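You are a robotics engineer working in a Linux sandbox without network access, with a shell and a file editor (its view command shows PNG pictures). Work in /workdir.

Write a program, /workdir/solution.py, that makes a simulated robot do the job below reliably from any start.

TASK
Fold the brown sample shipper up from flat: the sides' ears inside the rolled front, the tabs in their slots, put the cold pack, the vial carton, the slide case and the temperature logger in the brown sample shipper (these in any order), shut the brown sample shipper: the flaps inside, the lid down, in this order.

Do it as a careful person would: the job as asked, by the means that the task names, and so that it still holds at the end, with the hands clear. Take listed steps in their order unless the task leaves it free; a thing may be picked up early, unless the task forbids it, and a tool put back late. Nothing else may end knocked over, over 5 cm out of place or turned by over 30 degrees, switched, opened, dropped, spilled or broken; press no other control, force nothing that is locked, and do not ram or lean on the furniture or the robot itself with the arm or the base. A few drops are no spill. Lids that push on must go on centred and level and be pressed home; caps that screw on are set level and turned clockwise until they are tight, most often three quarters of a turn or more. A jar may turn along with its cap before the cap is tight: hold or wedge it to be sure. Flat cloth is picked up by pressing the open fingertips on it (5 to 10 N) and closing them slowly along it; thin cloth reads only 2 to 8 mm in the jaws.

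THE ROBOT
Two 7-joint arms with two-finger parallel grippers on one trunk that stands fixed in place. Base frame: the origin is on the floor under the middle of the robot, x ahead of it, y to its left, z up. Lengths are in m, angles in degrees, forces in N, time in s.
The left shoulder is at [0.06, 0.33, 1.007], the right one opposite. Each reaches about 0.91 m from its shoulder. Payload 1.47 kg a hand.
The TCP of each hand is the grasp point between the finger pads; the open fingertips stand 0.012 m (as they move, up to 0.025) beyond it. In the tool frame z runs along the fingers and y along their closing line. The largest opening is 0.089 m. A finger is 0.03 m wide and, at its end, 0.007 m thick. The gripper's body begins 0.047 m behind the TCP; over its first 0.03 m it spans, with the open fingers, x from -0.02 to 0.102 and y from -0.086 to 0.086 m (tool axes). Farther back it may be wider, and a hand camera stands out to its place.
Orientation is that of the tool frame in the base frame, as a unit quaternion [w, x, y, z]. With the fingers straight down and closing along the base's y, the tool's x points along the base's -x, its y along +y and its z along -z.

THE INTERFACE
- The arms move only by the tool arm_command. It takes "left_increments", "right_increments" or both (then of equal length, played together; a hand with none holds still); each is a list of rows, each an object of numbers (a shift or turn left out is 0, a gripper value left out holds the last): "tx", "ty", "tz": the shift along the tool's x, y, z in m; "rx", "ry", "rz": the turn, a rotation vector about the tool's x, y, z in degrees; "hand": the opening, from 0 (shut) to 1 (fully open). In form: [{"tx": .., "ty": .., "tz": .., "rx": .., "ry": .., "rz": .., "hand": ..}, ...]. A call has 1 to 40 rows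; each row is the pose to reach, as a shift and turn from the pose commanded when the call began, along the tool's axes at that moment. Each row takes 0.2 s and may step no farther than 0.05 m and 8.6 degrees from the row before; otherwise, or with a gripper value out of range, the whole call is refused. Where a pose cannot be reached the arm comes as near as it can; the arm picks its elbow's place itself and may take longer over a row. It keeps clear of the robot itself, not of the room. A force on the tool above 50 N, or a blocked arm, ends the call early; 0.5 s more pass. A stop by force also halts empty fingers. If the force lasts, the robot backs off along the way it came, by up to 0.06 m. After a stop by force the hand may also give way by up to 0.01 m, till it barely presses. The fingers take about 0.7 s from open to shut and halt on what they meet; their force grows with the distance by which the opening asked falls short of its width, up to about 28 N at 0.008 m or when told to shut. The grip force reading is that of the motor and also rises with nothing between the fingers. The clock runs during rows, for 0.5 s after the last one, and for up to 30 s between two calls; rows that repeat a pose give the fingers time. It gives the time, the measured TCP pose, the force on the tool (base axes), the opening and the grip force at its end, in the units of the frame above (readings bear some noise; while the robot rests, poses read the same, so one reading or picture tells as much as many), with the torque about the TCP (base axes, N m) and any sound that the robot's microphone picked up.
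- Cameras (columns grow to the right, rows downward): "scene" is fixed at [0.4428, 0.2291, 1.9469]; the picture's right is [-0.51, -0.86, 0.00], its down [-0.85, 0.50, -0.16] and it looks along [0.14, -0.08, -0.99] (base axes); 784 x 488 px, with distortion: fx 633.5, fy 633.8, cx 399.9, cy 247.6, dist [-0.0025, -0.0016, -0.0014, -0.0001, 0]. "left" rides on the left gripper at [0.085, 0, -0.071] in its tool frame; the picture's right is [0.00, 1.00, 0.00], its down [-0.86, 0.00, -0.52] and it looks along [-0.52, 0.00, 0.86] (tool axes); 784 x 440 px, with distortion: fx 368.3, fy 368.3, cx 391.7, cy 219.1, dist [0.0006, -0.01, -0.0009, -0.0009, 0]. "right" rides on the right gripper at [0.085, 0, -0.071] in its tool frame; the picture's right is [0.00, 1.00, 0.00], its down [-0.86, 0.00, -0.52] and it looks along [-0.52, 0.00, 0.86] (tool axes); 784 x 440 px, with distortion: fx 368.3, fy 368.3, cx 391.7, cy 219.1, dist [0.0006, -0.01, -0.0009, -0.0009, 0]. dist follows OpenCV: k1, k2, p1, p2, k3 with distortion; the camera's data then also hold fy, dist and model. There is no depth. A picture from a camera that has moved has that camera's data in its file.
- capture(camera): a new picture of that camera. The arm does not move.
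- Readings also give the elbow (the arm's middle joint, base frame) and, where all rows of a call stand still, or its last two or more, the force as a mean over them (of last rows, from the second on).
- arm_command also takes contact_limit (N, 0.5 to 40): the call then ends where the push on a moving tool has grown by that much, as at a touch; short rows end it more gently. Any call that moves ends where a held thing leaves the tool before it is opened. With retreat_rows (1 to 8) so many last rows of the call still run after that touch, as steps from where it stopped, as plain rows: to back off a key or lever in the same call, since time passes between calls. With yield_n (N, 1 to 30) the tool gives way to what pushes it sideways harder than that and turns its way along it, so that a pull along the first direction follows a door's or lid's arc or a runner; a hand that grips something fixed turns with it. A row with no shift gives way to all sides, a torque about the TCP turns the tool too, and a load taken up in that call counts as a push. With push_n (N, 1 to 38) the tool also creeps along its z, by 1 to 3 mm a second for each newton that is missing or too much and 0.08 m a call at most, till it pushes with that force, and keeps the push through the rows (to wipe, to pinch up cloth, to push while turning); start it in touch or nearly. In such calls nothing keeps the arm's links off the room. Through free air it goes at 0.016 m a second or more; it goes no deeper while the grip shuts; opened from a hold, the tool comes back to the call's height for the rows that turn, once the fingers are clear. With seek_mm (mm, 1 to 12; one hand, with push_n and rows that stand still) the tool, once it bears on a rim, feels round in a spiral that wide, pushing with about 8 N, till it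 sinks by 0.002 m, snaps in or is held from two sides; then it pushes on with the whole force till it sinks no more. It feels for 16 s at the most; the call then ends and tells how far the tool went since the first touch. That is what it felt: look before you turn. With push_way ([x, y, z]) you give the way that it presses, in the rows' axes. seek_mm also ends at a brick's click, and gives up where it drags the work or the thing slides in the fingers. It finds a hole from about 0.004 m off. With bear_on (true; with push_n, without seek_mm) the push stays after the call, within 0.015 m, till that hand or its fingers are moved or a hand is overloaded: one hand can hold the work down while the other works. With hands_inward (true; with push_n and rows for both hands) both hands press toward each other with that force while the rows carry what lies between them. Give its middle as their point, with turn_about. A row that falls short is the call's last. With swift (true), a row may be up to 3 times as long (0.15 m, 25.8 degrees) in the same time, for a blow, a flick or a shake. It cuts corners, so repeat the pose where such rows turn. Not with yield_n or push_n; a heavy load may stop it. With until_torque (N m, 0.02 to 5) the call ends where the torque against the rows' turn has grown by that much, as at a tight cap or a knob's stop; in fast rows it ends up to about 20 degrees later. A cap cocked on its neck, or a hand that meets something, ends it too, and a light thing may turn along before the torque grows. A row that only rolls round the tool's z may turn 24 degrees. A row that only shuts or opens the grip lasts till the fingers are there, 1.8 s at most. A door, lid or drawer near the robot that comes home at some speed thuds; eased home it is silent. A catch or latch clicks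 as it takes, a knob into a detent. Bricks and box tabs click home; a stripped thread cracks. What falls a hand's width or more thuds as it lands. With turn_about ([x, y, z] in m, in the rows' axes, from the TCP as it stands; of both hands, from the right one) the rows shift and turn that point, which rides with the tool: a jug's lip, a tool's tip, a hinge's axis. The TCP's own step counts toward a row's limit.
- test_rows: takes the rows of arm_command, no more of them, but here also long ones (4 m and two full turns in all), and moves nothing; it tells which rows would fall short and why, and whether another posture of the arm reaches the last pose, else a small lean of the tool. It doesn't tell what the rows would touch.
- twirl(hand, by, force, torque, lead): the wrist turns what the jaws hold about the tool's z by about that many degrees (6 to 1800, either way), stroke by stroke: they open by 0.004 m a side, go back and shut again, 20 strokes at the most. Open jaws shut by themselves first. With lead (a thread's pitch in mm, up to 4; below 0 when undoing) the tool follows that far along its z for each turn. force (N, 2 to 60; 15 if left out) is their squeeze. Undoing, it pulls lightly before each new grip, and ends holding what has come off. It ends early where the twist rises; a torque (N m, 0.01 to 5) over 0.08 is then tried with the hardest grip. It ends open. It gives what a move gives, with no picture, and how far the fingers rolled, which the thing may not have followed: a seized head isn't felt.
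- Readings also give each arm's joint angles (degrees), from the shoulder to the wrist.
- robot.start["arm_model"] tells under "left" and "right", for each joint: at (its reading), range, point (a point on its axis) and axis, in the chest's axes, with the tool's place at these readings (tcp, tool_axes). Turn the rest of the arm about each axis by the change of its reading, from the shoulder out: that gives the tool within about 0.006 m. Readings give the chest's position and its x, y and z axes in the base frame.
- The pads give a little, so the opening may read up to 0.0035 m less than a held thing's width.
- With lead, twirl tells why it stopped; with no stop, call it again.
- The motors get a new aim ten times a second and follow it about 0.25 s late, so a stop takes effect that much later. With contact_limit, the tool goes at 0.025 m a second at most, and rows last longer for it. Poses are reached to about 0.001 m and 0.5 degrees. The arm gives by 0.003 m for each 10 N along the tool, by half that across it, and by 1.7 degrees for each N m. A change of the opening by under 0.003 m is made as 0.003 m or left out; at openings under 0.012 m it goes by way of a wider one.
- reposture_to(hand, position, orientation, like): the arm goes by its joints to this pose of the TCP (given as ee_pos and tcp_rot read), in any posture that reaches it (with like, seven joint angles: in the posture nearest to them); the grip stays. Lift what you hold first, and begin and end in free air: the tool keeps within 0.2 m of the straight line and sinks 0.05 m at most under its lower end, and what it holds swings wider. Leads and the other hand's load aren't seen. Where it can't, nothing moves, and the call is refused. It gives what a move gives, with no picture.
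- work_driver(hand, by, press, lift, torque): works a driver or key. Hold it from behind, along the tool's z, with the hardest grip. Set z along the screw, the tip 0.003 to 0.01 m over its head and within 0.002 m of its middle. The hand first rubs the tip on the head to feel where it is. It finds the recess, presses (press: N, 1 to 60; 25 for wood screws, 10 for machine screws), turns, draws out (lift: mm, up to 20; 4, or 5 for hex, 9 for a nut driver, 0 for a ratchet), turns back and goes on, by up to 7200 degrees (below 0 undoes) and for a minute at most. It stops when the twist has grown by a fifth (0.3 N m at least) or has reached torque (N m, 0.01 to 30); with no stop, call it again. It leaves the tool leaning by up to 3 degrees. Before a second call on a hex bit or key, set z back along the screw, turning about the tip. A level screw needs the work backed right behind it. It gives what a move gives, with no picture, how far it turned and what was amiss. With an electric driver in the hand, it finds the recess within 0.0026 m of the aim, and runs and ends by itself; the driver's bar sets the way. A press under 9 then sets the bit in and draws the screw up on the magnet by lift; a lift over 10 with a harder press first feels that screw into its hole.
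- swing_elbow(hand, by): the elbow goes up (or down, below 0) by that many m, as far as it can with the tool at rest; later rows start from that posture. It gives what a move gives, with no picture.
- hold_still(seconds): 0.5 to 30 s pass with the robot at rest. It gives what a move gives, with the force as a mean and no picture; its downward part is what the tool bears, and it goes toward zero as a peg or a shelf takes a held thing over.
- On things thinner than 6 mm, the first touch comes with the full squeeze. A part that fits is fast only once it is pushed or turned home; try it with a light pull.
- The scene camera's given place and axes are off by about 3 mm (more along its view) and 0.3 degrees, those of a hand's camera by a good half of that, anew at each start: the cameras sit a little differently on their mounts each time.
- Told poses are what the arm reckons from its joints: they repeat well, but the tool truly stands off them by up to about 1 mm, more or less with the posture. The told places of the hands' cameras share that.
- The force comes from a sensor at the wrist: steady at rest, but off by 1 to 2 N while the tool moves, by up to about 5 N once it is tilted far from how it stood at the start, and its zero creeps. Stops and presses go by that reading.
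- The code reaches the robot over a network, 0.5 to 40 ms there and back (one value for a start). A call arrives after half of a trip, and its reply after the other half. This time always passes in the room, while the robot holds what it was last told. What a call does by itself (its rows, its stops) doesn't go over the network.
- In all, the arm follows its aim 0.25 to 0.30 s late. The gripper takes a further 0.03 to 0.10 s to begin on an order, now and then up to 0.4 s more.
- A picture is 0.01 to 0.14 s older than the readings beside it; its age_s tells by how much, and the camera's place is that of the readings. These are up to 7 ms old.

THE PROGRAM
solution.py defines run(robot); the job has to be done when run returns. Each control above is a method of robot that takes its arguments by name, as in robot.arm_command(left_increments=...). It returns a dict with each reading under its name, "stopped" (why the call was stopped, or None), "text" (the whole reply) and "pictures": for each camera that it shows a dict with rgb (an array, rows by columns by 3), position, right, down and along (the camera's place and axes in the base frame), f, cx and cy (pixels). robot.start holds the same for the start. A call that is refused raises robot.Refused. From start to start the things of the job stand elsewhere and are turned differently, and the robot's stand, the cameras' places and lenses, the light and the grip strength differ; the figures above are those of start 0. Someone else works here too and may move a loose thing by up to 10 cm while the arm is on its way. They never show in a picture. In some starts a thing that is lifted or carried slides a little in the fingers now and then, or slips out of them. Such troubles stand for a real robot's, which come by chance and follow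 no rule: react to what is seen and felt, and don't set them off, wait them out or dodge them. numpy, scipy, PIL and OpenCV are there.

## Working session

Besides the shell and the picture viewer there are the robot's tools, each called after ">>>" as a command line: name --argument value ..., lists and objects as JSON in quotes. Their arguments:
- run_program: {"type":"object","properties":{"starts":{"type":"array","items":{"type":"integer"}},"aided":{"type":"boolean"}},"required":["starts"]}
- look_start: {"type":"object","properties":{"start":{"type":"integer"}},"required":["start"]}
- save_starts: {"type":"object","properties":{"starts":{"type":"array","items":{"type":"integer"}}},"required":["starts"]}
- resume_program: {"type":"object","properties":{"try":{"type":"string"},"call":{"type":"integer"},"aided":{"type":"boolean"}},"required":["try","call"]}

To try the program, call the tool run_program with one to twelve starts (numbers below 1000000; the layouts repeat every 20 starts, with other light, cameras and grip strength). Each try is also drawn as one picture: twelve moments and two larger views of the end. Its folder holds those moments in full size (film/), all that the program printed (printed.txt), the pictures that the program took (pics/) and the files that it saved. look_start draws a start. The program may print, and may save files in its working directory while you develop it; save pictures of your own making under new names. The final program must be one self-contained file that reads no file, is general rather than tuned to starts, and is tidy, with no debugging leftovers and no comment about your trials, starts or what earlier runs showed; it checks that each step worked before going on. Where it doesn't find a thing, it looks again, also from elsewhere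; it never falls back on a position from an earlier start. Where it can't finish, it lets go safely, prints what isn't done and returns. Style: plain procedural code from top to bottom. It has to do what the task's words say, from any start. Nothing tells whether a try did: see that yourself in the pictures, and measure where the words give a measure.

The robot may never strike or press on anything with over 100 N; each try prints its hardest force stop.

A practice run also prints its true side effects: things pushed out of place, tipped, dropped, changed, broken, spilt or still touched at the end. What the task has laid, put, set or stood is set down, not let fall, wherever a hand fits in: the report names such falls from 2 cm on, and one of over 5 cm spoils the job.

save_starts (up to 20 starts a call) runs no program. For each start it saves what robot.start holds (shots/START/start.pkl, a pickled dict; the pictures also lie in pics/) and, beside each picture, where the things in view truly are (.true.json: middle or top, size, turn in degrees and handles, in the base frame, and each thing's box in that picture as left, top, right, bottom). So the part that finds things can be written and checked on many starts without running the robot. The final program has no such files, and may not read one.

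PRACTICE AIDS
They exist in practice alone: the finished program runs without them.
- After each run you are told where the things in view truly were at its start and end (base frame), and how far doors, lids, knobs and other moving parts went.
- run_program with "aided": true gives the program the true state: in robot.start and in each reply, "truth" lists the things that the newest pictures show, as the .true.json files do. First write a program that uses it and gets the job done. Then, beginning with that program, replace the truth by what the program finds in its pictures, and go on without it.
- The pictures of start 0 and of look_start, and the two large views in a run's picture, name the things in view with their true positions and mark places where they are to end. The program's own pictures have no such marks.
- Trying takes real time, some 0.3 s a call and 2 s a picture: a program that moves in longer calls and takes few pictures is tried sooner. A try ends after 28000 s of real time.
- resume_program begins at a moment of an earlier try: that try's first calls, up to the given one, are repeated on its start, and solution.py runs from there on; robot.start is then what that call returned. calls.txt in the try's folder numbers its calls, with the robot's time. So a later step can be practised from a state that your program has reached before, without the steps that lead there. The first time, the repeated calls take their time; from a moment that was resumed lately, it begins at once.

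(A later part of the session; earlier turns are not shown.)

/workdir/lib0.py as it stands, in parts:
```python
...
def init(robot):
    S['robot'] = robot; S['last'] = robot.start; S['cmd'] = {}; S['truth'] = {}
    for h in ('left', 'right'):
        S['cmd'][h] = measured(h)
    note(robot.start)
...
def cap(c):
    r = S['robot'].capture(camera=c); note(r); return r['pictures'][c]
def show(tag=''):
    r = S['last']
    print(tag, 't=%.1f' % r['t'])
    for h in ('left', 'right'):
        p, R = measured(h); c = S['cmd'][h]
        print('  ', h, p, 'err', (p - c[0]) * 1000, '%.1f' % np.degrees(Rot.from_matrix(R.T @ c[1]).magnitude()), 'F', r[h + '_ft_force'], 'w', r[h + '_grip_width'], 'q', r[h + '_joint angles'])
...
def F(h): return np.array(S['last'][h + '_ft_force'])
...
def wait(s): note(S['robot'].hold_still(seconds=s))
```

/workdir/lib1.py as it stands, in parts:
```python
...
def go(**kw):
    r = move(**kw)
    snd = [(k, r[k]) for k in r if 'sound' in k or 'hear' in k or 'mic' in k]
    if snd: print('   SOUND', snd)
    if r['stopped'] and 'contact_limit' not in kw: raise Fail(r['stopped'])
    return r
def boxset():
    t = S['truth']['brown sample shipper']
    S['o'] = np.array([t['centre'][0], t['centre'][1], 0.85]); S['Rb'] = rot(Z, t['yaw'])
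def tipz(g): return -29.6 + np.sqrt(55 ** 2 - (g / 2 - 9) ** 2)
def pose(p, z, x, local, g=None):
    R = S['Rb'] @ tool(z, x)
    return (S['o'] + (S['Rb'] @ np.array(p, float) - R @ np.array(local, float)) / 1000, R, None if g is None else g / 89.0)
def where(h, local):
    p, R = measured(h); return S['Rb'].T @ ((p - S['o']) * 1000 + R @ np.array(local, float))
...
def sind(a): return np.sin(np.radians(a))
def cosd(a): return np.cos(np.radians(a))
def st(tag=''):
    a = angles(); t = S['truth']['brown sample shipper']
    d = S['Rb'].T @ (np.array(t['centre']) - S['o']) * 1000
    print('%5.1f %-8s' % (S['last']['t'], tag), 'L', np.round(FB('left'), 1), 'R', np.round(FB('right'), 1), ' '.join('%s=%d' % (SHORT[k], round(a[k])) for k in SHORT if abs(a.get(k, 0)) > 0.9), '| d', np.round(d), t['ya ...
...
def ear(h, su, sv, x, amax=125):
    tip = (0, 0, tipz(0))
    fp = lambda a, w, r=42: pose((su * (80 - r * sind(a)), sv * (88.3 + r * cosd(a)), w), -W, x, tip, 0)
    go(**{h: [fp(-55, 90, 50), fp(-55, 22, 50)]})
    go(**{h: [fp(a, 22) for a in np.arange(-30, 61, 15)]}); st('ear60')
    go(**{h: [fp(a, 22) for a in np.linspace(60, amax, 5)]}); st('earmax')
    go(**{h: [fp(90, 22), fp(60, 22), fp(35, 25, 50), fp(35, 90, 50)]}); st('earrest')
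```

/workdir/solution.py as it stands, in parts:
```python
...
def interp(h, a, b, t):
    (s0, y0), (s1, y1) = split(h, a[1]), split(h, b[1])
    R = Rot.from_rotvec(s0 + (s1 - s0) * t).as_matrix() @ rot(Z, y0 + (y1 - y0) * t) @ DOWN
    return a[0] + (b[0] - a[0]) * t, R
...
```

View /workdir/v/a.png

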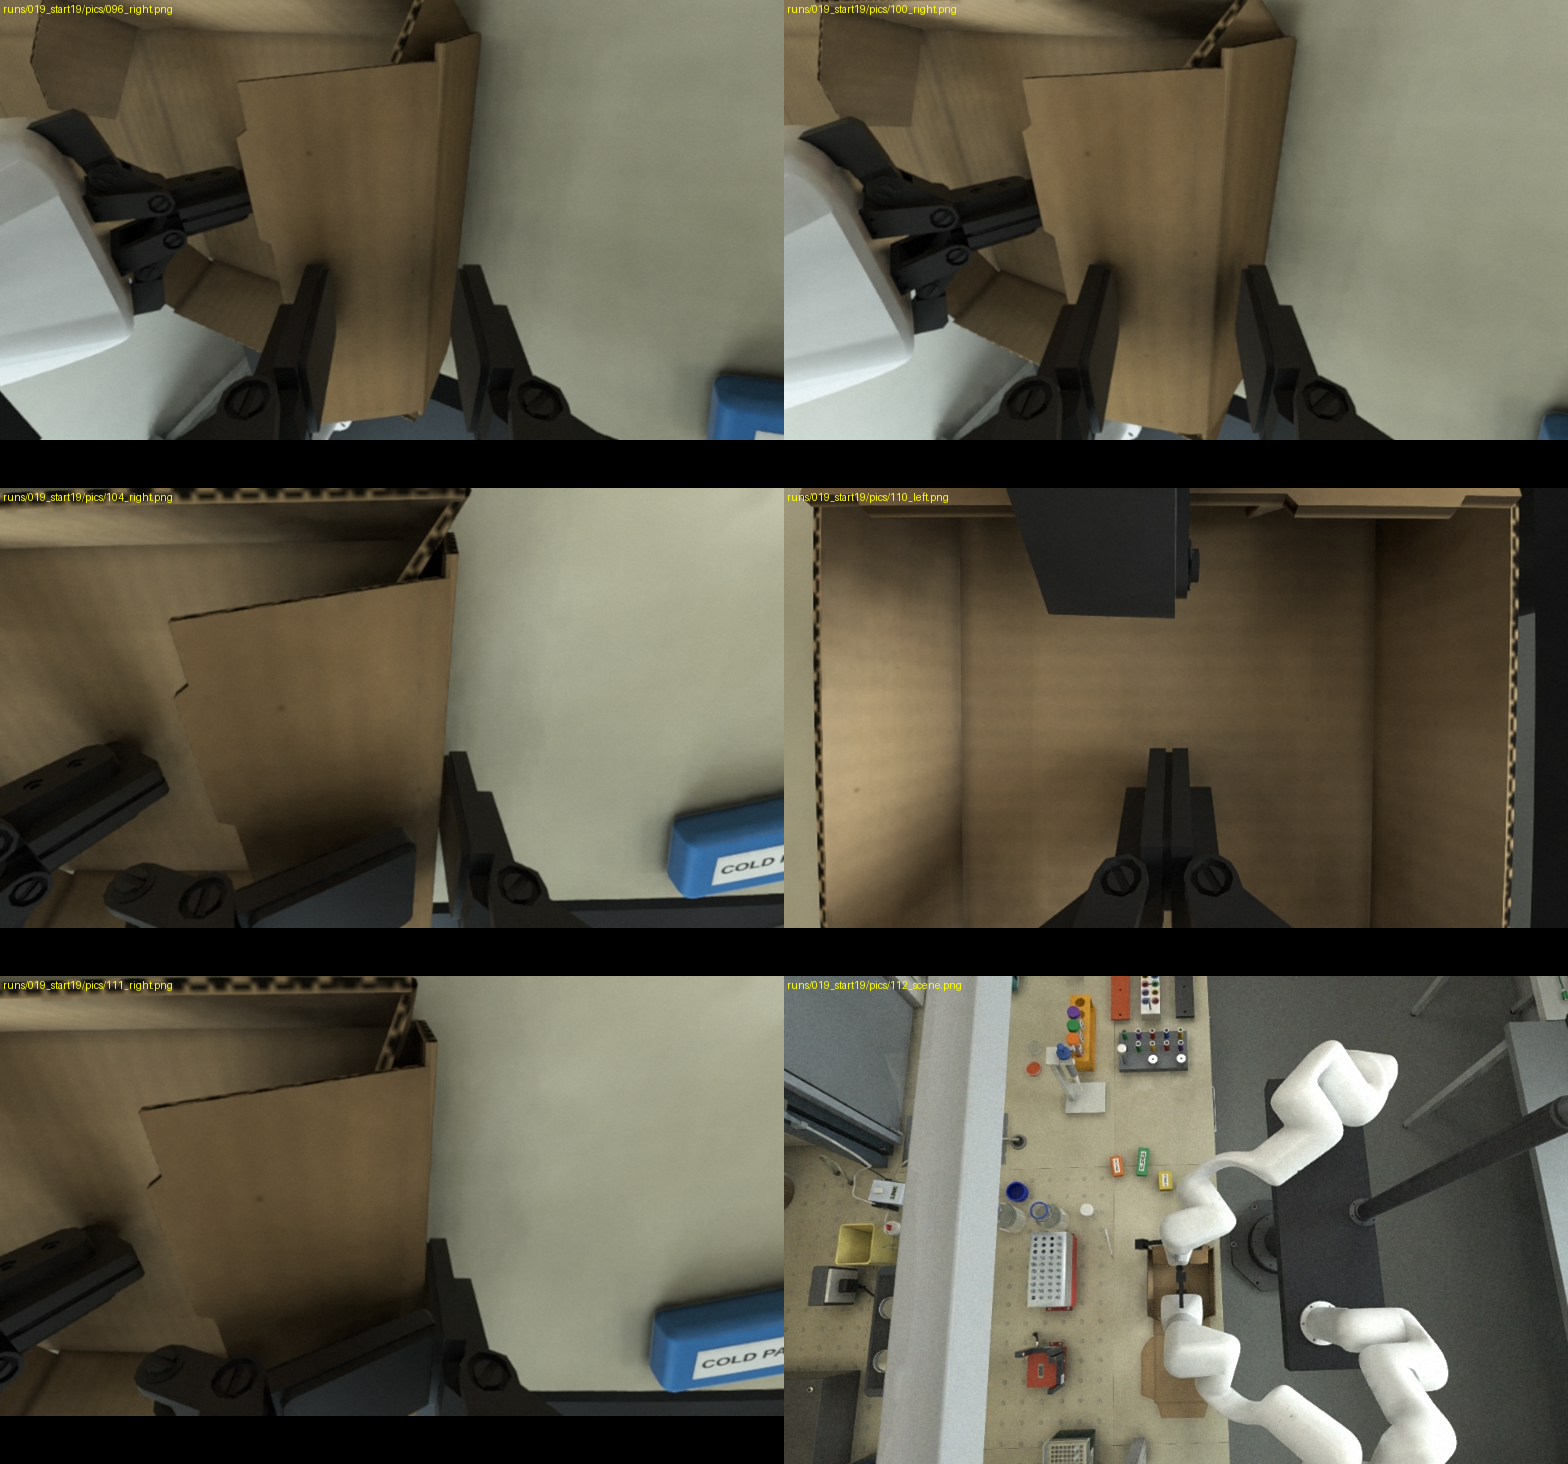

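```bash
cd /workdir
grep -n "22.4 s" runs/018_start19/calls.txt; cat > e9.py <<'E'
def run(robot):
    init(robot); boxset()
    try: job()
    except Fail as e: print('FAIL', e); show()
    cap('right'); st('end')
def job():
    h = 'left'; out = -U; hinge = np.array([-76.5, 20, 0]); tip = (-15, 0, tipz(0))
    fp = lambda d, w, g=None: pose(hinge + out * d + W * w, -W, out, tip, g)
    tp = lambda: np.round([(where(h, tip) - hinge) @ out, where(h, tip)[2]], 1)
    def arc(a, r=39, kk=2):
        s, co = sind(a), cosd(a)
        return fp(r * co + 1.5 * s - kk * s, 1.5 + r * s - 1.5 * co + kk * co)
    go(left=arc(136), step=0.004); st(tp()); wait(15); st('dwell')
    go(left=[arc(a) for a in (120, 105, 90, 75, 60)]); st('rest')
    go(left=[arc(a) for a in (75, 90, 105, 120, 135)]); st(tp())
    for a in (142, 150, 158, 166, 174, 182):
        go(left=arc(a), step=0.003); st('%d %s' % (a, tp()))
        if np.linalg.norm(F('left')) > 30: break
    cap('right')
    go(left=[arc(b) for b in np.linspace(a, 65, 12)]); st('rest')
E
cat lib0.py lib1.py e9.py > solution.py
```

```text
14:14 22.4 s arm_command
```

>>> resume_program --try "runs/018_start19" --call 14 --aided true

```text
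start 19: the program ran to its end; ended at 50 s after 12 calls; force stops 0; side effects: shipper is still touched; picture: runs/020_start19/film.png
truly, at the start (base frame, m): brown sample shipper middle [0.465, 0.198, 0.851], turned 0.0 degrees; cold pack middle [0.414, -0.04, 0.858], turned -74.0 degrees; brown sample shipper inside top [0.465, 0.2, 0.853], turned 0.0 degrees; vial carton middle [0.506, -0.083, 0.861], turned -88.0 degrees; slide case middle [0.571, -0.143, 0.858], turned -96.0 degrees; temperature logger middle [0.645, -0.132, 0.858], turned -81.0 degrees; brown sample shipper left side middle [0.366, 0.198, 0.851], turned to -0.0 degrees (shut 90.0, open 0.0); brown sample shipper inner wall middle [0.465, 0.033, 0.851], turned to 0.0 degrees (shut 90.0, open 0.0); brown sample shipper left front ear middle [0.366, 0.081, 0.851], turned to -0.0 degrees (shut 90.0, open 0.0); brown sample shipper wall top middle [0.465, 0.058, 0.851], turned to 0.0 degrees (shut 90.0, open 0.0); brown sample shipper left back ear middle [0.366, 0.312, 0.851], turned to 0.0 degrees (shut 90.0, open 0.0); brown sample shipper front wall middle [0.465, 0.084, 0.851], turned to -0.0 degrees (shut 90.0, open 0.0); brown sample shipper back wall middle [0.465, 0.313, 0.851], turned to -0.0 degrees (shut 90.0, open 0.0); brown sample shipper right side middle [0.564, 0.198, 0.851], turned to 0.0 degrees (shut 90.0, open 0.0); brown sample shipper right front ear middle [0.564, 0.082, 0.851], turned to -0.0 degrees (shut 90.0, open 0.0); brown sample shipper left lid wing middle [0.375, 0.424, 0.851], turned to 0.0 degrees (shut 90.0, open 0.0)
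truly, at the end (base frame, m): brown sample shipper middle [0.466, 0.199, 0.851], turned -1.0 degrees; cold pack middle [0.414, -0.04, 0.858], turned -74.0 degrees; brown sample shipper inside top [0.466, 0.2, 0.853], turned -1.0 degrees; vial carton middle [0.506, -0.083, 0.861], turned -88.0 degrees; slide case middle [0.571, -0.143, 0.858], turned -96.0 degrees; temperature logger middle [0.645, -0.132, 0.858], turned -81.0 degrees; brown sample shipper left side middle [0.391, 0.2, 0.874], turned to 92.8 degrees (shut 90.0, open 0.0); brown sample shipper right side middle [0.565, 0.197, 0.852], turned to 0.1 degrees (shut 90.0, open 0.0); brown sample shipper left back ear middle [0.376, 0.308, 0.875], turned to -40.3 degrees (shut 90.0, open 0.0); brown sample shipper front wall middle [0.464, 0.084, 0.852], turned to 0.1 degrees (shut 90.0, open 0.0); brown sample shipper wall top middle [0.464, 0.059, 0.852], turned to 0.0 degrees (shut 90.0, open 0.0); brown sample shipper right front ear middle [0.563, 0.08, 0.852], turned to 0.1 degrees (shut 90.0, open 0.0); brown sample shipper left front ear middle [0.37, 0.09, 0.875], turned to -40.2 degrees (shut 90.0, open 0.0); brown sample shipper back wall middle [0.468, 0.313, 0.852], turned to 0.2 degrees (shut 90.0, open 0.0); brown sample shipper inner wall middle [0.463, 0.033, 0.852], turned to 0.0 degrees (shut 90.0, open 0.0); brown sample shipper right back ear middle [0.567, 0.311, 0.852], turned to 0.2 degrees (shut 90.0, open 0.0)
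truly, parts that move: brown sample shipper left side turns from 90 (shut) to 0 (open) degrees: -0 at the start, -0.1 to 162 on the way, 92.8 at the end; brown sample shipper inner wall turns from 90 (shut) to 0 (open) degrees: 0 at the start, 0 to 0 on the way, 0 at the end; brown sample shipper left front ear turns from 90 (shut) to 0 (open) degrees: -0 at the start, -78.9 to 0.1 on the way, -40.2 at the end; brown sample shipper wall top turns from 90 (shut) to 0 (open) degrees: 0 at the start, 0 to 0 on the way, 0 at the end; brown sample shipper left back ear turns from 90 (shut) to 0 (open) degrees: 0 at the start, -78.9 to 0.1 on the way, -40.3 at the end; brown sample shipper front wall turns from 90 (shut) to 0 (open) degrees: -0 at the start, -0 to 0.1 on the way, 0.1 at the end; brown sample shipper back wall turns from 90 (shut) to 0 (open) degrees: -0 at the start, -0 to 0.2 on the way, 0.2 at the end; brown sample shipper right side turns from 90 (shut) to 0 (open) degrees: 0 at the start, 0 to 0.1 on the way, 0.1 at the end
 23.4 [-25.7  26.6] L [-8.1 -2.2  3.8] R [ 7.2  1.1 22.8] LS=138 LFe=-7 LBe=-7 | d [0. 0. 1.] -1.0 0
 38.9 dwell    L [-7.5 -2.   3.1] R [ 7.1  1.4 22.5] LS=138 LFe=-8 LBe=-8 | d [0. 0. 1.] -1.0 0
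 40.5 rest     L [-0.7 -0.4  0.4] R [ 6.9  0.8 22.8] LS=82 | d [0. 0. 1.] -1.0 0
 42.1 [-26.6  27.5] L [-7.8  0.7  4.4] R [ 7.   1.1 22.7] LS=138 LFe=-5 LBe=-5 | d [0. 0. 1.] -1.0 0
 43.1 142 [-29.1  25. ] L [-10.9   1.4   7.1] R [ 7.   1.  22.7] LS=143 LFe=-17 LBe=-17 | d [0. 0. 1.] -1.0 0
 44.0 150 [-31.1  22.1] L [-14.5   2.   11.2] R [ 7.2  1.2 22.4] LS=148 LFe=-30 LBe=-30 | d [0. 0. 1.] -1.0 0
 45.0 158 [-34.5  16.8] L [-11.    1.6   8.5] R [ 7.   1.1 22.8] LS=158 LFe=-65 LBe=-65 | d [0. 0. 1.] -1.0 0
 46.0 166 [-36.   14.2] L [-15.9   3.5  18.6] R [ 7.8  1.4 22.2] LS=161 LFe=-78 LBe=-78 | d [0. 0. 1.] -1.0 0
 47.0 174 [-36.3  13.6] L [-25.4   6.5  33.3] R [ 8.5  2.1 21.3] LS=162 LFe=-79 LBe=-79 | d [0. 0. 1.] -1.0 0
 50.0 rest     L [-0.4  0.1  0. ] R [ 6.8  0.5 22.9] LS=93 LFe=-40 LBe=-40 | d [0. 0. 1.] -1.0 0
 50.0 end      L [-0.4  0.1  0. ] R [ 6.8  0.5 22.9] LS=93 LFe=-40 LBe=-40 | d [0. 0. 1.] -1.0 0
```

```bash
cd /workdir
python3 - <<'E'
s=open('e9.py').read()
a=s.index("    go(left=arc(136)")
s=s[:a]+'''    def free():
        go(left=[arc(a) for a in (120, 105, 90, 75, 55)]); st('rest')
    for t in (4, 8, 16, 30, 30):
        go(left=[arc(a) for a in (120, 131)]); st(tp()); wait(t); st('dwell%d' % t)
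        free()
        go(left=[arc(a) for a in (75, 90, 105)])
    free(); wait(30); st('later'); wait(30); st('later')
    go(left=fp(30, 90))
    ear('left', -1, 1, -U); wait(20); st()
'''
open('e9.py','w').write(s)
E
cat lib0.py lib1.py e9.py > solution.py
```

```text
(no output)
```

>>> resume_program --try "runs/018_start19" --call 14 --aided true

```text
start 19: the program ran to its end; ended at 223 s after 30 calls; force stops 0; side effects: shipper is still touched; picture: runs/021_start19/film.png
truly, at the start (base frame, m): brown sample shipper middle [0.465, 0.198, 0.851], turned 0.0 degrees; cold pack middle [0.414, -0.04, 0.858], turned -74.0 degrees; brown sample shipper inside top [0.465, 0.2, 0.853], turned 0.0 degrees; vial carton middle [0.506, -0.083, 0.861], turned -88.0 degrees; slide case middle [0.571, -0.143, 0.858], turned -96.0 degrees; temperature logger middle [0.645, -0.132, 0.858], turned -81.0 degrees; brown sample shipper left side middle [0.366, 0.198, 0.851], turned to -0.0 degrees (shut 90.0, open 0.0); brown sample shipper inner wall middle [0.465, 0.033, 0.851], turned to 0.0 degrees (shut 90.0, open 0.0); brown sample shipper left front ear middle [0.366, 0.081, 0.851], turned to -0.0 degrees (shut 90.0, open 0.0); brown sample shipper wall top middle [0.465, 0.058, 0.851], turned to 0.0 degrees (shut 90.0, open 0.0); brown sample shipper left back ear middle [0.366, 0.312, 0.851], turned to 0.0 degrees (shut 90.0, open 0.0); brown sample shipper front wall middle [0.465, 0.084, 0.851], turned to -0.0 degrees (shut 90.0, open 0.0); brown sample shipper back wall middle [0.465, 0.313, 0.851], turned to -0.0 degrees (shut 90.0, open 0.0); brown sample shipper right side middle [0.564, 0.198, 0.851], turned to 0.0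 degrees (shut 90.0, open 0.0); brown sample shipper right front ear middle [0.564, 0.082, 0.851], turned to -0.0 degrees (shut 90.0, open 0.0); brown sample shipper left lid wing middle [0.375, 0.424, 0.851], turned to 0.0 degrees (shut 90.0, open 0.0)
truly, at the end (base frame, m): brown sample shipper middle [0.464, 0.199, 0.851], turned -1.0 degrees; brown sample shipper inside top [0.464, 0.201, 0.853], turned -1.0 degrees; vial carton middle [0.506, -0.083, 0.861], turned -88.0 degrees; slide case middle [0.571, -0.143, 0.858], turned -96.0 degrees; temperature logger middle [0.645, -0.132, 0.858], turned -81.0 degrees; brown sample shipper right side middle [0.563, 0.197, 0.852], turned to 0.1 degrees (shut 90.0, open 0.0); brown sample shipper left back ear middle [0.408, 0.296, 0.879], turned to 72.8 degrees (shut 90.0, open 0.0); brown sample shipper front wall middle [0.461, 0.085, 0.852], turned to 0.0 degrees (shut 90.0, open 0.0); brown sample shipper left side middle [0.382, 0.201, 0.874], turned to 77.0 degrees (shut 90.0, open 0.0); brown sample shipper wall top middle [0.461, 0.059, 0.852], turned to -0.0 degrees (shut 90.0, open 0.0); brown sample shipper back wall middle [0.466, 0.313, 0.851], turned to 0.1 degrees (shut 90.0, open 0.0); brown sample shipper right front ear middle [0.56, 0.08, 0.852], turned to 0.1 degrees (shut 90.0, open 0.0); brown sample shipper left front ear middle [0.379, 0.084, 0.873], turned to -1.1 degrees (shut 90.0, open 0.0); brown sample shipper inner wall middle [0.46, 0.033, 0.852], turned to -0.0 degrees (shut 90.0, open 0.0); brown sample shipper left lid wing middle [0.379, 0.427, 0.852], turned to -0.0 degrees (shut 90.0, open 0.0); brown sample shipper lid middle [0.468, 0.422, 0.852], turned to -0.1 degrees (shut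 90.0, open 0.0)
truly, parts that move: brown sample shipper left side turns from 90 (shut) to 0 (open) degrees: -0 at the start, -0 to 136.3 on the way, 77 at the end; brown sample shipper inner wall turns from 90 (shut) to 0 (open) degrees: 0 at the start, 0 to 0 on the way, -0 at the end; brown sample shipper left front ear turns from 90 (shut) to 0 (open) degrees: -0 at the start, -3 to -0 on the way, -1.1 at the end; brown sample shipper wall top turns from 90 (shut) to 0 (open) degrees: 0 at the start, 0 to 0 on the way, -0 at the end; brown sample shipper left back ear turns from 90 (shut) to 0 (open) degrees: 0 at the start, -3 to 145.4 on the way, 72.8 at the end; brown sample shipper front wall turns from 90 (shut) to 0 (open) degrees: -0 at the start, -0 to 0.1 on the way, 0 at the end; brown sample shipper back wall turns from 90 (shut) to 0 (open) degrees: -0 at the start, -0 to 0.1 on the way, 0.1 at the end; brown sample shipper right side turns from 90 (shut) to 0 (open) degrees: 0 at the start, 0 to 0.1 on the way, 0.1 at the end
 23.4 [-25.2  28.7] L [-5.1 -0.7  1.5] R [ 7.2  0.8 22.6] LS=135 LFe=-1 LBe=-1 | d [0. 0. 1.] -1.0 0
 27.9 dwell4   L [-5.2 -0.2  1.8] R [ 6.9  1.1 22.7] LS=135 LFe=-2 LBe=-2 | d [0. 0. 1.] -1.0 0
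 29.5 rest     L [-0.3 -0.6 -0.3] R [ 6.8  0.9 22.8] LS=78 LFe=-1 LBe=-1 | d [0. 0. 1.] -1.0 0
 31.7 [-25.8  28.8] L [-5.1 -0.2  1.6] R [ 6.7  0.9 22.8] LS=135 LFe=-2 LBe=-2 | d [0. 0. 1.] -1.0 0
 40.2 dwell8   L [-5.  -0.5  2.1] R [ 6.7  0.8 22.9] LS=135 LFe=-2 LBe=-2 | d [-1. -0.  1.] -1.0 0
 41.8 rest     L [-0.2 -0.2  0.5] R [ 6.5  0.8 22.8] LS=80 LFe=-1 LBe=-1 | d [-1. -0.  1.] -1.0 0
 44.0 [-25.6  28.9] L [-5.4  0.4  2.6] R [ 6.6  0.9 22.9] LS=135 LFe=-2 LBe=-2 | d [-1. -0.  1.] -1.0 0
 60.5 dwell16  L [-4.9  0.2  2.3] R [ 6.2  0.4 23.1] LS=136 LFe=-3 LBe=-3 | d [-1. -0.  1.] -1.0 0
 62.1 rest     L [-0.3 -0.4  0.4] R [ 6.1  0.3 23.3] LS=80 LFe=-1 LBe=-1 | d [-1. -0.  1.] -1.0 0
 64.2 [-25.5  28.9] L [-5.  -0.2  1.8] R [ 6.1  0.3 23.2] LS=135 LFe=-2 LBe=-2 | d [-1. -0.  1.] -1.0 0
 94.8 dwell30  L [-4.9 -0.3  1.9] R [ 5.8  0.2 23.3] LS=135 LFe=-2 LBe=-2 | d [-1. -0.  1.] -1.0 0
 96.4 rest     L [-0.1 -0.  -0.2] R [ 5.5 -0.1 23.3] LS=80 LFe=-1 LBe=-1 | d [-1. -0.  1.] -1.0 0
 98.5 [-25.2  28.8] L [-5.3 -2.1  2.3] R [ 5.6  0.2 23.2] LS=135 LFe=-2 LBe=-2 | d [-1. -0.  1.] -1.0 0
129.1 dwell30  L [-5.  -1.4  2.2] R [ 5.5  0.1 23.4] LS=136 LFe=-2 LBe=-2 | d [-1. -0.  1.] -1.0 0
130.6 rest     L [-0.3 -0.3  0.1] R [ 5.3 -0.3 23.5] LS=80 LFe=-1 LBe=-1 | d [-1. -0.  1.] -1.0 0
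133.4 rest     L [ 0.1 -0.3  0.2] R [ 5.1 -0.2 23.7] LS=80 LFe=-1 LBe=-1 | d [-1. -0.  1.] -1.0 0
163.9 later    L [-0.1 -0.3  0.1] R [ 4.3 -0.7 23.8] LS=80 LFe=-1 LBe=-1 | d [-2. -0.  1.] -1.0 0
194.5 later    L [-0.4 -0.2  0.2] R [ 3.8 -0.8 24.1] LS=80 LFe=-1 LBe=-1 | d [-2. -0.  1.] -1.0 0
199.0 ear60    L [-0.7  0.3  0.2] R [ 3.8 -0.9 24.1] LS=90 LFe=-1 LBe=82 | d [-2. -0.  1.] -1.0 0
200.6 earmax   L [-0.2  0.4  0.5] R [ 3.6 -1.  24.3] LS=78 LFe=-1 LBe=145 | d [-2. -0.  1.] -1.0 0
202.3 earrest  L [-0.8 -0.1  0.1] R [ 3.5 -1.1 24.4] LS=77 LFe=-1 LBe=73 | d [-2. -0.  1.] -1.0 0
222.9          L [-0.8 -0.3 -0.1] R [ 3.4 -1.  24.2] LS=77 LFe=-1 LBe=73 | d [-2. -0.  1.] -1.0 0
222.9 end      L [-0.8 -0.3 -0.1] R [ 3.4 -1.  24.2] LS=77 LFe=-1 LBe=73 | d [-2. -0.  1.] -1.0 0
```

```bash
cd /workdir
cat > core.py <<'E'
import cv2
import numpy as np
from scipy.spatial.transform import Rotation

X, Y, Z = U, V, W = np.eye(3)
DOWN = np.diag([-1.0, 1.0, -1.0])
SHOULDER = {'left': np.array([60.0, 330.0, 1007.0]), 'right': np.array([60.0, -330.0, 1007.0])}
OTHER = {'left': 'right', 'right': 'left'}
REACH = 655.0
OPEN = 89.0
TABLE = 850.0
S = {}


class Trouble(Exception):
    """A step did not work."""


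def sind(a):
    return np.sin(np.radians(a))


def cosd(a):
    return np.cos(np.radians(a))


def vec(*a):
    return np.array(a, float)


def unit(a):
    return np.asarray(a, float) / np.linalg.norm(a)


def rot(axis, degrees):
    return Rotation.from_rotvec(unit(axis) * np.radians(degrees)).as_matrix()


def axes(z, x):
    z = unit(z)
    x = unit(np.asarray(x, float) - z * (z @ x))
    return np.column_stack([x, np.cross(z, x), z])


def tip_z(gap):
    """How far the fingertips stand beyond the TCP at this opening."""
    return np.sqrt(55.0 ** 2 - (gap / 2 - 9) ** 2) - 29.6


TIP = vec(0, 0, tip_z(0))
NOSE = vec(-15, 0, tip_z(0))


def measured(hand):
    w, x, y, z = S['reading'][hand + '_tcp_rot']
    return np.array(S['reading'][hand + '_ee_pos']) * 1000, Rotation.from_quat([x, y, z, w]).as_matrix()


def force(hand):
    """Force on the tool in the shipper's axes."""
    return S['turn'].T @ S['reading'][hand + '_ft_force']


def opening(hand):
    return S['reading'][hand + '_grip_width'] * 1000


def lean_and_yaw(hand, R):
    """Splits an orientation into its lean and a yaw within the range of this arm's wrist."""
    z = R[:, 2]
    axis = np.cross(-Z, z)
    size = np.linalg.norm(axis)
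    lean = axis / size * np.arctan2(size, -z[2]) if size > 1e-9 else np.zeros(3)
    x = Rotation.from_rotvec(-lean).apply(R[:, 0])
    yaw = np.degrees(np.arctan2(-x[1], -x[0]))
    return lean, (yaw + 45) % 360 - 45 if hand == 'left' else 45 - (45 - yaw) % 360


def between(hand, a, b, t):
    (lean_a, yaw_a), (lean_b, yaw_b) = lean_and_yaw(hand, a[1]), lean_and_yaw(hand, b[1])
    lean = Rotation.from_rotvec(lean_a + (lean_b - lean_a) * t).as_matrix()
    return a[0] + (b[0] - a[0]) * t, lean @ rot(Z, yaw_a + (yaw_b - yaw_a) * t) @ DOWN


def rows_needed(hand, a, b, step, turn):
    way = [between(hand, a, b, t)[1] for t in np.linspace(0, 1, 9)]
    angle = 8 * max(np.degrees(Rotation.from_matrix(p.T @ q).magnitude()) for p, q in zip(way, way[1:]))
    return max(np.linalg.norm(b[0] - a[0]) / step, angle / turn)


def move(ways, step=40.0, turn=8.0, **options):
    """Takes each hand through its poses (position, orientation, opening or None); true if it ended at a touch."""
    ways = {hand: way if isinstance(way, list) else [way] for hand, way in ways.items()}
    rows = {hand: [] for hand in ways}
    last = dict(S['aim'])
    for i in range(max(len(way) for way in ways.values())):
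        goal = {hand: way[min(i, len(way) - 1)] for hand, way in ways.items()}
        n = int(np.ceil(max(1, max(rows_needed(hand, last[hand], goal[hand], step, turn) for hand in ways) - 1e-6)))
        for hand in ways:
            rows[hand] += [between(hand, last[hand], goal[hand], j / n) + (goal[hand][2],) for j in range(1, n + 1)]
            last[hand] = goal[hand]
    for first in range(0, len(rows[next(iter(ways))]), 40):
        call = {}
        for hand in ways:
            p0, R0 = S['aim'][hand]
            call[hand + '_increments'] = []
            for p, R, gap in rows[hand][first:first + 40]:
                numbers = np.r_[R0.T @ (p - p0) / 1000, np.degrees(Rotation.from_matrix(R0.T @ R).as_rotvec())]
                row = dict(zip(('tx', 'ty', 'tz', 'rx', 'ry', 'rz'), numbers.tolist()))
                if gap is not None:
                    row['hand'] = float(np.clip(gap / OPEN, 0, 1))
                call[hand + '_increments'].append(row)
                S['aim'][hand] = (p, R)
        reply = S['reading'] = S['robot'].arm_command(**call, **options)
        heard(reply, ways, options)  #DBG
        short = [hand for hand in ways if any(hand + ' hand out of reach' in key for key in reply)]
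        for hand in OTHER if reply['stopped'] and 'contact_limit' not in options else ways if reply['stopped'] else short:
            S['aim'][hand] = measured(hand)
        if reply['stopped'] and 'contact_limit' in options:
            return True
        if reply['stopped']:
            raise Trouble(reply['stopped'])
        if short:
            raise Trouble('the %s hand cannot reach' % short[0])
    return False


def wait(seconds):
    S['reading'] = S['robot'].hold_still(seconds=seconds)
    note(S['reading'])  #DBG


def to_base(point):
    return S['origin'] + S['turn'] @ np.asarray(point, float)


def to_box(point):
    return S['turn'].T @ (np.asarray(point, float) - S['origin'])


def pose(point, R, local=TIP, gap=None):
    """The pose that puts a point of the tool at a point of the shipper's frame; R is in the shipper's axes."""
    R = S['turn'] @ R
    return to_base(point) - R @ np.asarray(local, float), R, gap


def where(hand, local):
    p, R = measured(hand)
    return to_box(p + R @ local)


def shifted(hand, by, gap=None):
    p, R = S['aim'][hand]
    return p + S['turn'] @ np.asarray(by, float), R, gap


def toward_shoulder(hand, point):
    return unit((to_box(SHOULDER[hand]) - point) * vec(1, 1, 0))


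def lean_for_reach(hand, point, R, way):
    """The least lean of the hand's top along way that brings the wrist within reach."""
    for angle in range(0, 41, 2):
        wrist = to_base(point - rot(np.cross(W, way), angle) @ R[:, 2] * 271)
        if np.linalg.norm(wrist - SHOULDER[hand]) < REACH:
            break
    return rot(np.cross(W, way), angle)
E
cat > dbg.py <<'E'
import json
np.set_printoptions(precision=1, suppress=True, linewidth=200)
SHORT = {'left side':'LS','right side':'RS','left front ear':'LFe','right front ear':'RFe','left back ear':'LBe','right back ear':'RBe','front wall':'FW','wall top':'WT','inner wall':'IW','back wall':'BW','lid':'LID','left lid wing':'LW','right lid wing':'RW','lid flap':'FL'}
TR = {}
def log(*a):
    with open('log.txt', 'a') as f: print(*a, file=f)
def note(r):
    t = r.get('truth')
    if t:
        for th in (t['things'] if isinstance(t, dict) else t): TR[th['name']] = dict(th, t=r.get('t', -1))
def heard(r, ways, options):
    note(r)
    known = ('stopped', 'text', 't', 'pictures', 'truth', 'chest position', 'chest axes')
    extra = {k: r[k] for k in r if k not in known and not k.startswith(('left_', 'right_')) and 'joints allow' not in k}
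    if extra: log('   EXTRA', r['t'], extra)
    if r['stopped'] and 'contact_limit' not in options: log('   STOP', r['stopped'])
    with open('log.jsonl', 'a') as f:
        f.write(json.dumps({k: r[k] for k in r if k.startswith(('left_', 'right_')) or k == 't'}) + '\n')
def st(*tag):
    now = S['reading']['t']
    a = {n[21:]: t for n, t in TR.items() if 'shipper' in n and 'now' in t}
    t = TR.get('brown sample shipper')
    d = (np.round(to_box(np.array(t['centre']) * 1000)), round(t['yaw'] - np.degrees(np.arctan2(S['turn'][1, 0], S['turn'][0, 0])), 1), t['tilt']) if t else ()
    log('%5.1f' % now, *tag, 'L', force('left'), 'R', force('right'), ' '.join('%s=%d%s' % (SHORT[k], round(a[k]['now']), '' if a[k]['t'] >= now - 0.01 else '?') for k in SHORT if k in a and abs(a[k]['now']) > 1.5), '| d', *d)
def boxset():
    t = TR['brown sample shipper']
    S['origin'] = vec(t['centre'][0] * 1000, t['centre'][1] * 1000, TABLE); S['turn'] = rot(Z, t['yaw'])
def cap(c):
    r = S['robot'].capture(camera=c); note(r); return r['pictures'][c]
def begin(robot):
    S['robot'] = robot; S['reading'] = robot.start; S['aim'] = {h: measured(h) for h in OTHER}; note(robot.start)
    if 'brown sample shipper' not in TR: cap('scene')
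    boxset()
def run(robot):
    begin(robot)
    try: job()
    except Trouble as e:
        print('FAIL', e); log('FAIL', e, S['reading']['text'][:1200])
    cap('left'); cap('right'); cap('scene'); st('end')
E
cat > fold.py <<'E'


def hold(hand, u, v, away, lean, newtons, high=130):
    """Presses the shipper on the table with the shut fingertips, the hand leaning along away."""
    R = axes(-W * cosd(lean) - unit(away) * sind(lean), -unit(away))
    move({hand: [pose((u, v, high), R, NOSE, 0), pose((u, v, 8), R, NOSE)]})
    zero = force(hand)[2]
    if not move({hand: pose((u, v, -3), R, NOSE)}, contact_limit=3):
        raise Trouble('the holding hand met nothing')
    way = -W + 0.25 * toward_shoulder(hand, vec(u, v, 0))
    depth = 0.35 * newtons
    move({hand: shifted(hand, way * depth)}, step=4)
    more = np.clip(newtons / max(1, force(hand)[2] - zero) - 1, -0.3, 1.6)
    move({hand: shifted(hand, way * depth * more)}, step=3)
    st('hold')  #DBG


def let_go(hand, up=60):
    p, R = measured(hand)
    move({hand: (p + 3 * Z, R, None)}, step=8)
    move({hand: (p + up * Z, R, None)})


def crease(hand, hinge, out, width, angle, dwell, aside):
    """Raises a flat panel by its edge and folds it over by angle, while the other hand holds the card."""
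    hinge, R, holder = vec(*hinge, 0), axes(-W, out), OTHER[hand]

    def nose(d, w):
        return pose(hinge + out * d + W * w, R, NOSE, 0)

    move({hand: [nose(width + 8, 90), nose(width + 8, 8), nose(width + 5, -0.5)]})
    zero, d, brace = force(hand), width - 3, 6
    for _ in range(6):
        move({hand: nose(d, -1), holder: shifted(holder, out * brace)}, step=2)
        push = (force(hand) - zero) @ out
        st('push', (where(hand, NOSE) - hinge) @ out, where(hand, NOSE)[2])  #DBG
        if push > 15.5:
            break
        more = min(4, (17 - push) * 0.45)
        d, brace = d - more, more * 0.6
    edge = (where(hand, NOSE) - hinge) @ out
    give = (edge - d) / push
    move({hand: [nose(d - width * (1 - cosd(a)), (width + 4) * sind(a) - 1) for a in (9, 18, 27)]})
    st('lift', where(hand, NOSE)[2])  #DBG
    hinge = hinge + out * (edge - width) + aside
    wait(1.5)
    move({hand: [nose(width + 9, 17), nose(width + 8, -0.3)]})
    st('free')  #DBG

    def arc(a):
        s, c, press = sind(a), cosd(a), give * np.interp(a, [20, 60], [11, 5])
        if a <= 90:
            return nose(width * c + 1.5 * s - press, 1.5 + width * s - 1.5 * c - np.interp(a, [50, 85], [7, 10]))
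        r = width - 9
        return nose(r * c + (1.5 - press) * s, 1.5 + r * s - (1.5 - press) * c)

    move({hand: arc(8)}, step=4)
    st('in')  #DBG
    move({hand: [arc(a) for a in (18, 27, 36, 45)]})
    st('45')  #DBG
    move({hand: [arc(a) for a in np.linspace(45, angle, 11)[1:]]})
    st('max', (where(hand, NOSE) - hinge) @ out, where(hand, NOSE)[2])  #DBG
    wait(dwell)
    move({hand: [arc(120), arc(95), nose(width * 0.5, width + 2), nose(width * 0.5, 90)]})
    st('rest')  #DBG


def bend_ear(hand, su, sv, camera):
    """Swings an ear of a raised side in and past its place, so that it keeps most of the bend."""
    root = vec(su * 78, sv * 88.3, 35)
    R = axes(-W, camera)
    R = lean_for_reach(hand, root + vec(su * 40, sv * 25, 0), R, toward_shoulder(hand, root)) @ R

    def arc(a, r=42, up=0):
        return pose(root + vec(-su * r * sind(a), sv * r * cosd(a), up), R, TIP - vec(0, 0, 10), 0)

    move({hand: [arc(-50, 50, 65), arc(-50, 50)]})
    move({hand: [arc(a) for a in (-30, -10, 10, 30, 50, 70, 85, 100, 112, 122)]})
    st('ear')  #DBG
    move({hand: [arc(90), arc(60), arc(35, 50), arc(35, 50, 65)]})


def chain(a, b, c, s):
    """The point (v, w) on the inner wall's outside, s from its crease, at these angles of the front's creases."""
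    v = -91.5 - 45 * cosd(a) - 6.8 * cosd(a + b) - s * cosd(a + b + c) - 1.5 * sind(a + b + c)
    w = 1.5 + 45 * sind(a) + 6.8 * sind(a + b) + s * sind(a + b + c) - 1.5 * cosd(a + b + c)
    return v, w


def curl_front(u):
    """Lifts the front's end off the table and curls it back, the wall top first."""
    R = axes(-W, -V)
    end = -185.5 if abs(u) < 18 else -188

    def nose(v, w):
        return pose((u, v, w), R, NOSE, 0)

    move({'right': [nose(end - 5, 90), nose(end - 5, 8), nose(end - 4, -0.3)]})
    move({'right': nose(end + 5, -0.5)}, step=4)
    st('push')  #DBG
    for a, b, c, s, press, low in ((6, 4, 4, 42, 5, 3), (12, 12, 10, 42, 4, 4), (16, 28, 13, 42, 3, 7), (20, 45, 13, 42, 2, 10), (25, 62, 13, 33, 2, 0), (30, 76, 13, 33, 2, 0), (35, 88, 13, 33, 1, 1)):
        v, w = chain(a, b, c, s)
        move({'right': nose(v + press, w - low)}, step=10)
        st('curl', a, b)  #DBG
    wait(2)
    move({'right': [nose(-150, 70), nose(-185, 75), nose(-185, 110)]})
    st('free')  #DBG


def roll_front():
    """Stands the front wall up, rolls the inner wall over the ears and pinches the tabs into their slots."""
    tilt = lean_for_reach('right', vec(0, -73, 20), axes(-W, U), -U)
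    corner = -15 if tilt[2, 2] < 0.999 else 0

    def finger(side, v, w, lean, gap):
        R = rot(U, lean) @ tilt @ axes(-W, U)
        return pose((0, v, w), R, (corner, side * gap / 2, tip_z(gap)), gap)

    move({'right': [finger(-1, -200, 100, 25, 0), finger(-1, -190, 30, 25, 0)]})
    for v, w, gap in ((-160, 38, 0), (-135, 50, 0), (-115, 58, 14), (-100, 62, 28), (-85, 62, 40), (-74, 58, 40), (-65, 53, 40), (-58, 47, 40)):
        move({'right': finger(-1, v, w, 25, gap)}, step=8)
        st('B', v, w)  #DBG
    cap('right')  #DBG
    for w, lean in ((29, 17), (26, 9), (20, 0)):
        move({'right': finger(1, -93, w, lean, 40)}, step=5, turn=4)
        st('C', w)  #DBG
        if force('right')[2] > 16:
            raise Trouble('the inner wall jams')
    cap('right')  #DBG
    for gap in (32, 24, 18, 13, 9, 0):
        move({'right': [finger(1, -93 - max(0, 9.8 - gap) / 2, 20, 0, gap)] * 3})
        st('g', gap, opening('right'), S['reading']['right_gripper_force'])  #DBG
    cap('right')  #DBG
    move({'right': [shifted('right', (0, 0, 0), 36)] * 3})
    st('open')  #DBG
    move({'right': shifted('right', (0, 0, 100))})
    st('up')  #DBG
E
cat > j1.py <<'E'
def job():
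    move({'left': pose((-130, 60, 200), axes(-W, -U), gap=0)})
    hold('right', 25, -15, -V, 40, 24); boxset()
    crease('left', (-76.5, -10), -U, 44.5, 143, 5, 30 * V); boxset()
    bend_ear('left', -1, 1, -U)
    move({'left': [pose((-50, 170, 130), axes(-W, -U)), pose((60, 130, 150), axes(-W, U))]})
    let_go('right', 20); boxset()
    hold('right', -25, -15, -V, 40, 24, high=20); boxset()
    crease('left', (76.5, -10), U, 44.5, 143, 5, 30 * V); boxset()
    bend_ear('left', 1, 1, U)
    move({'left': pose((0, 150, 170), axes(-W, -V))})
    let_go('right', 100)
    move({'right': pose((40, -200, 160), axes(-W, U))}); boxset()
    hold('left', 0, 35, V, 30, 18); boxset()
    bend_ear('right', 1, -1, U)
    move({'right': pose((0, -170, 130), axes(-W, -V))})
    bend_ear('right', -1, -1, -V); boxset()
    curl_front(0); boxset()
    roll_front()
    let_go('left'); wait(3); st('free')
E
cat > build.py <<'E'
import sys
open('solution.py','w').write(''.join(open(f).read() for f in ['core.py','dbg.py']+sys.argv[1:]))
E
python3 build.py fold.py j1.py; python3 -c "import solution"
```

```text
(no output)
```

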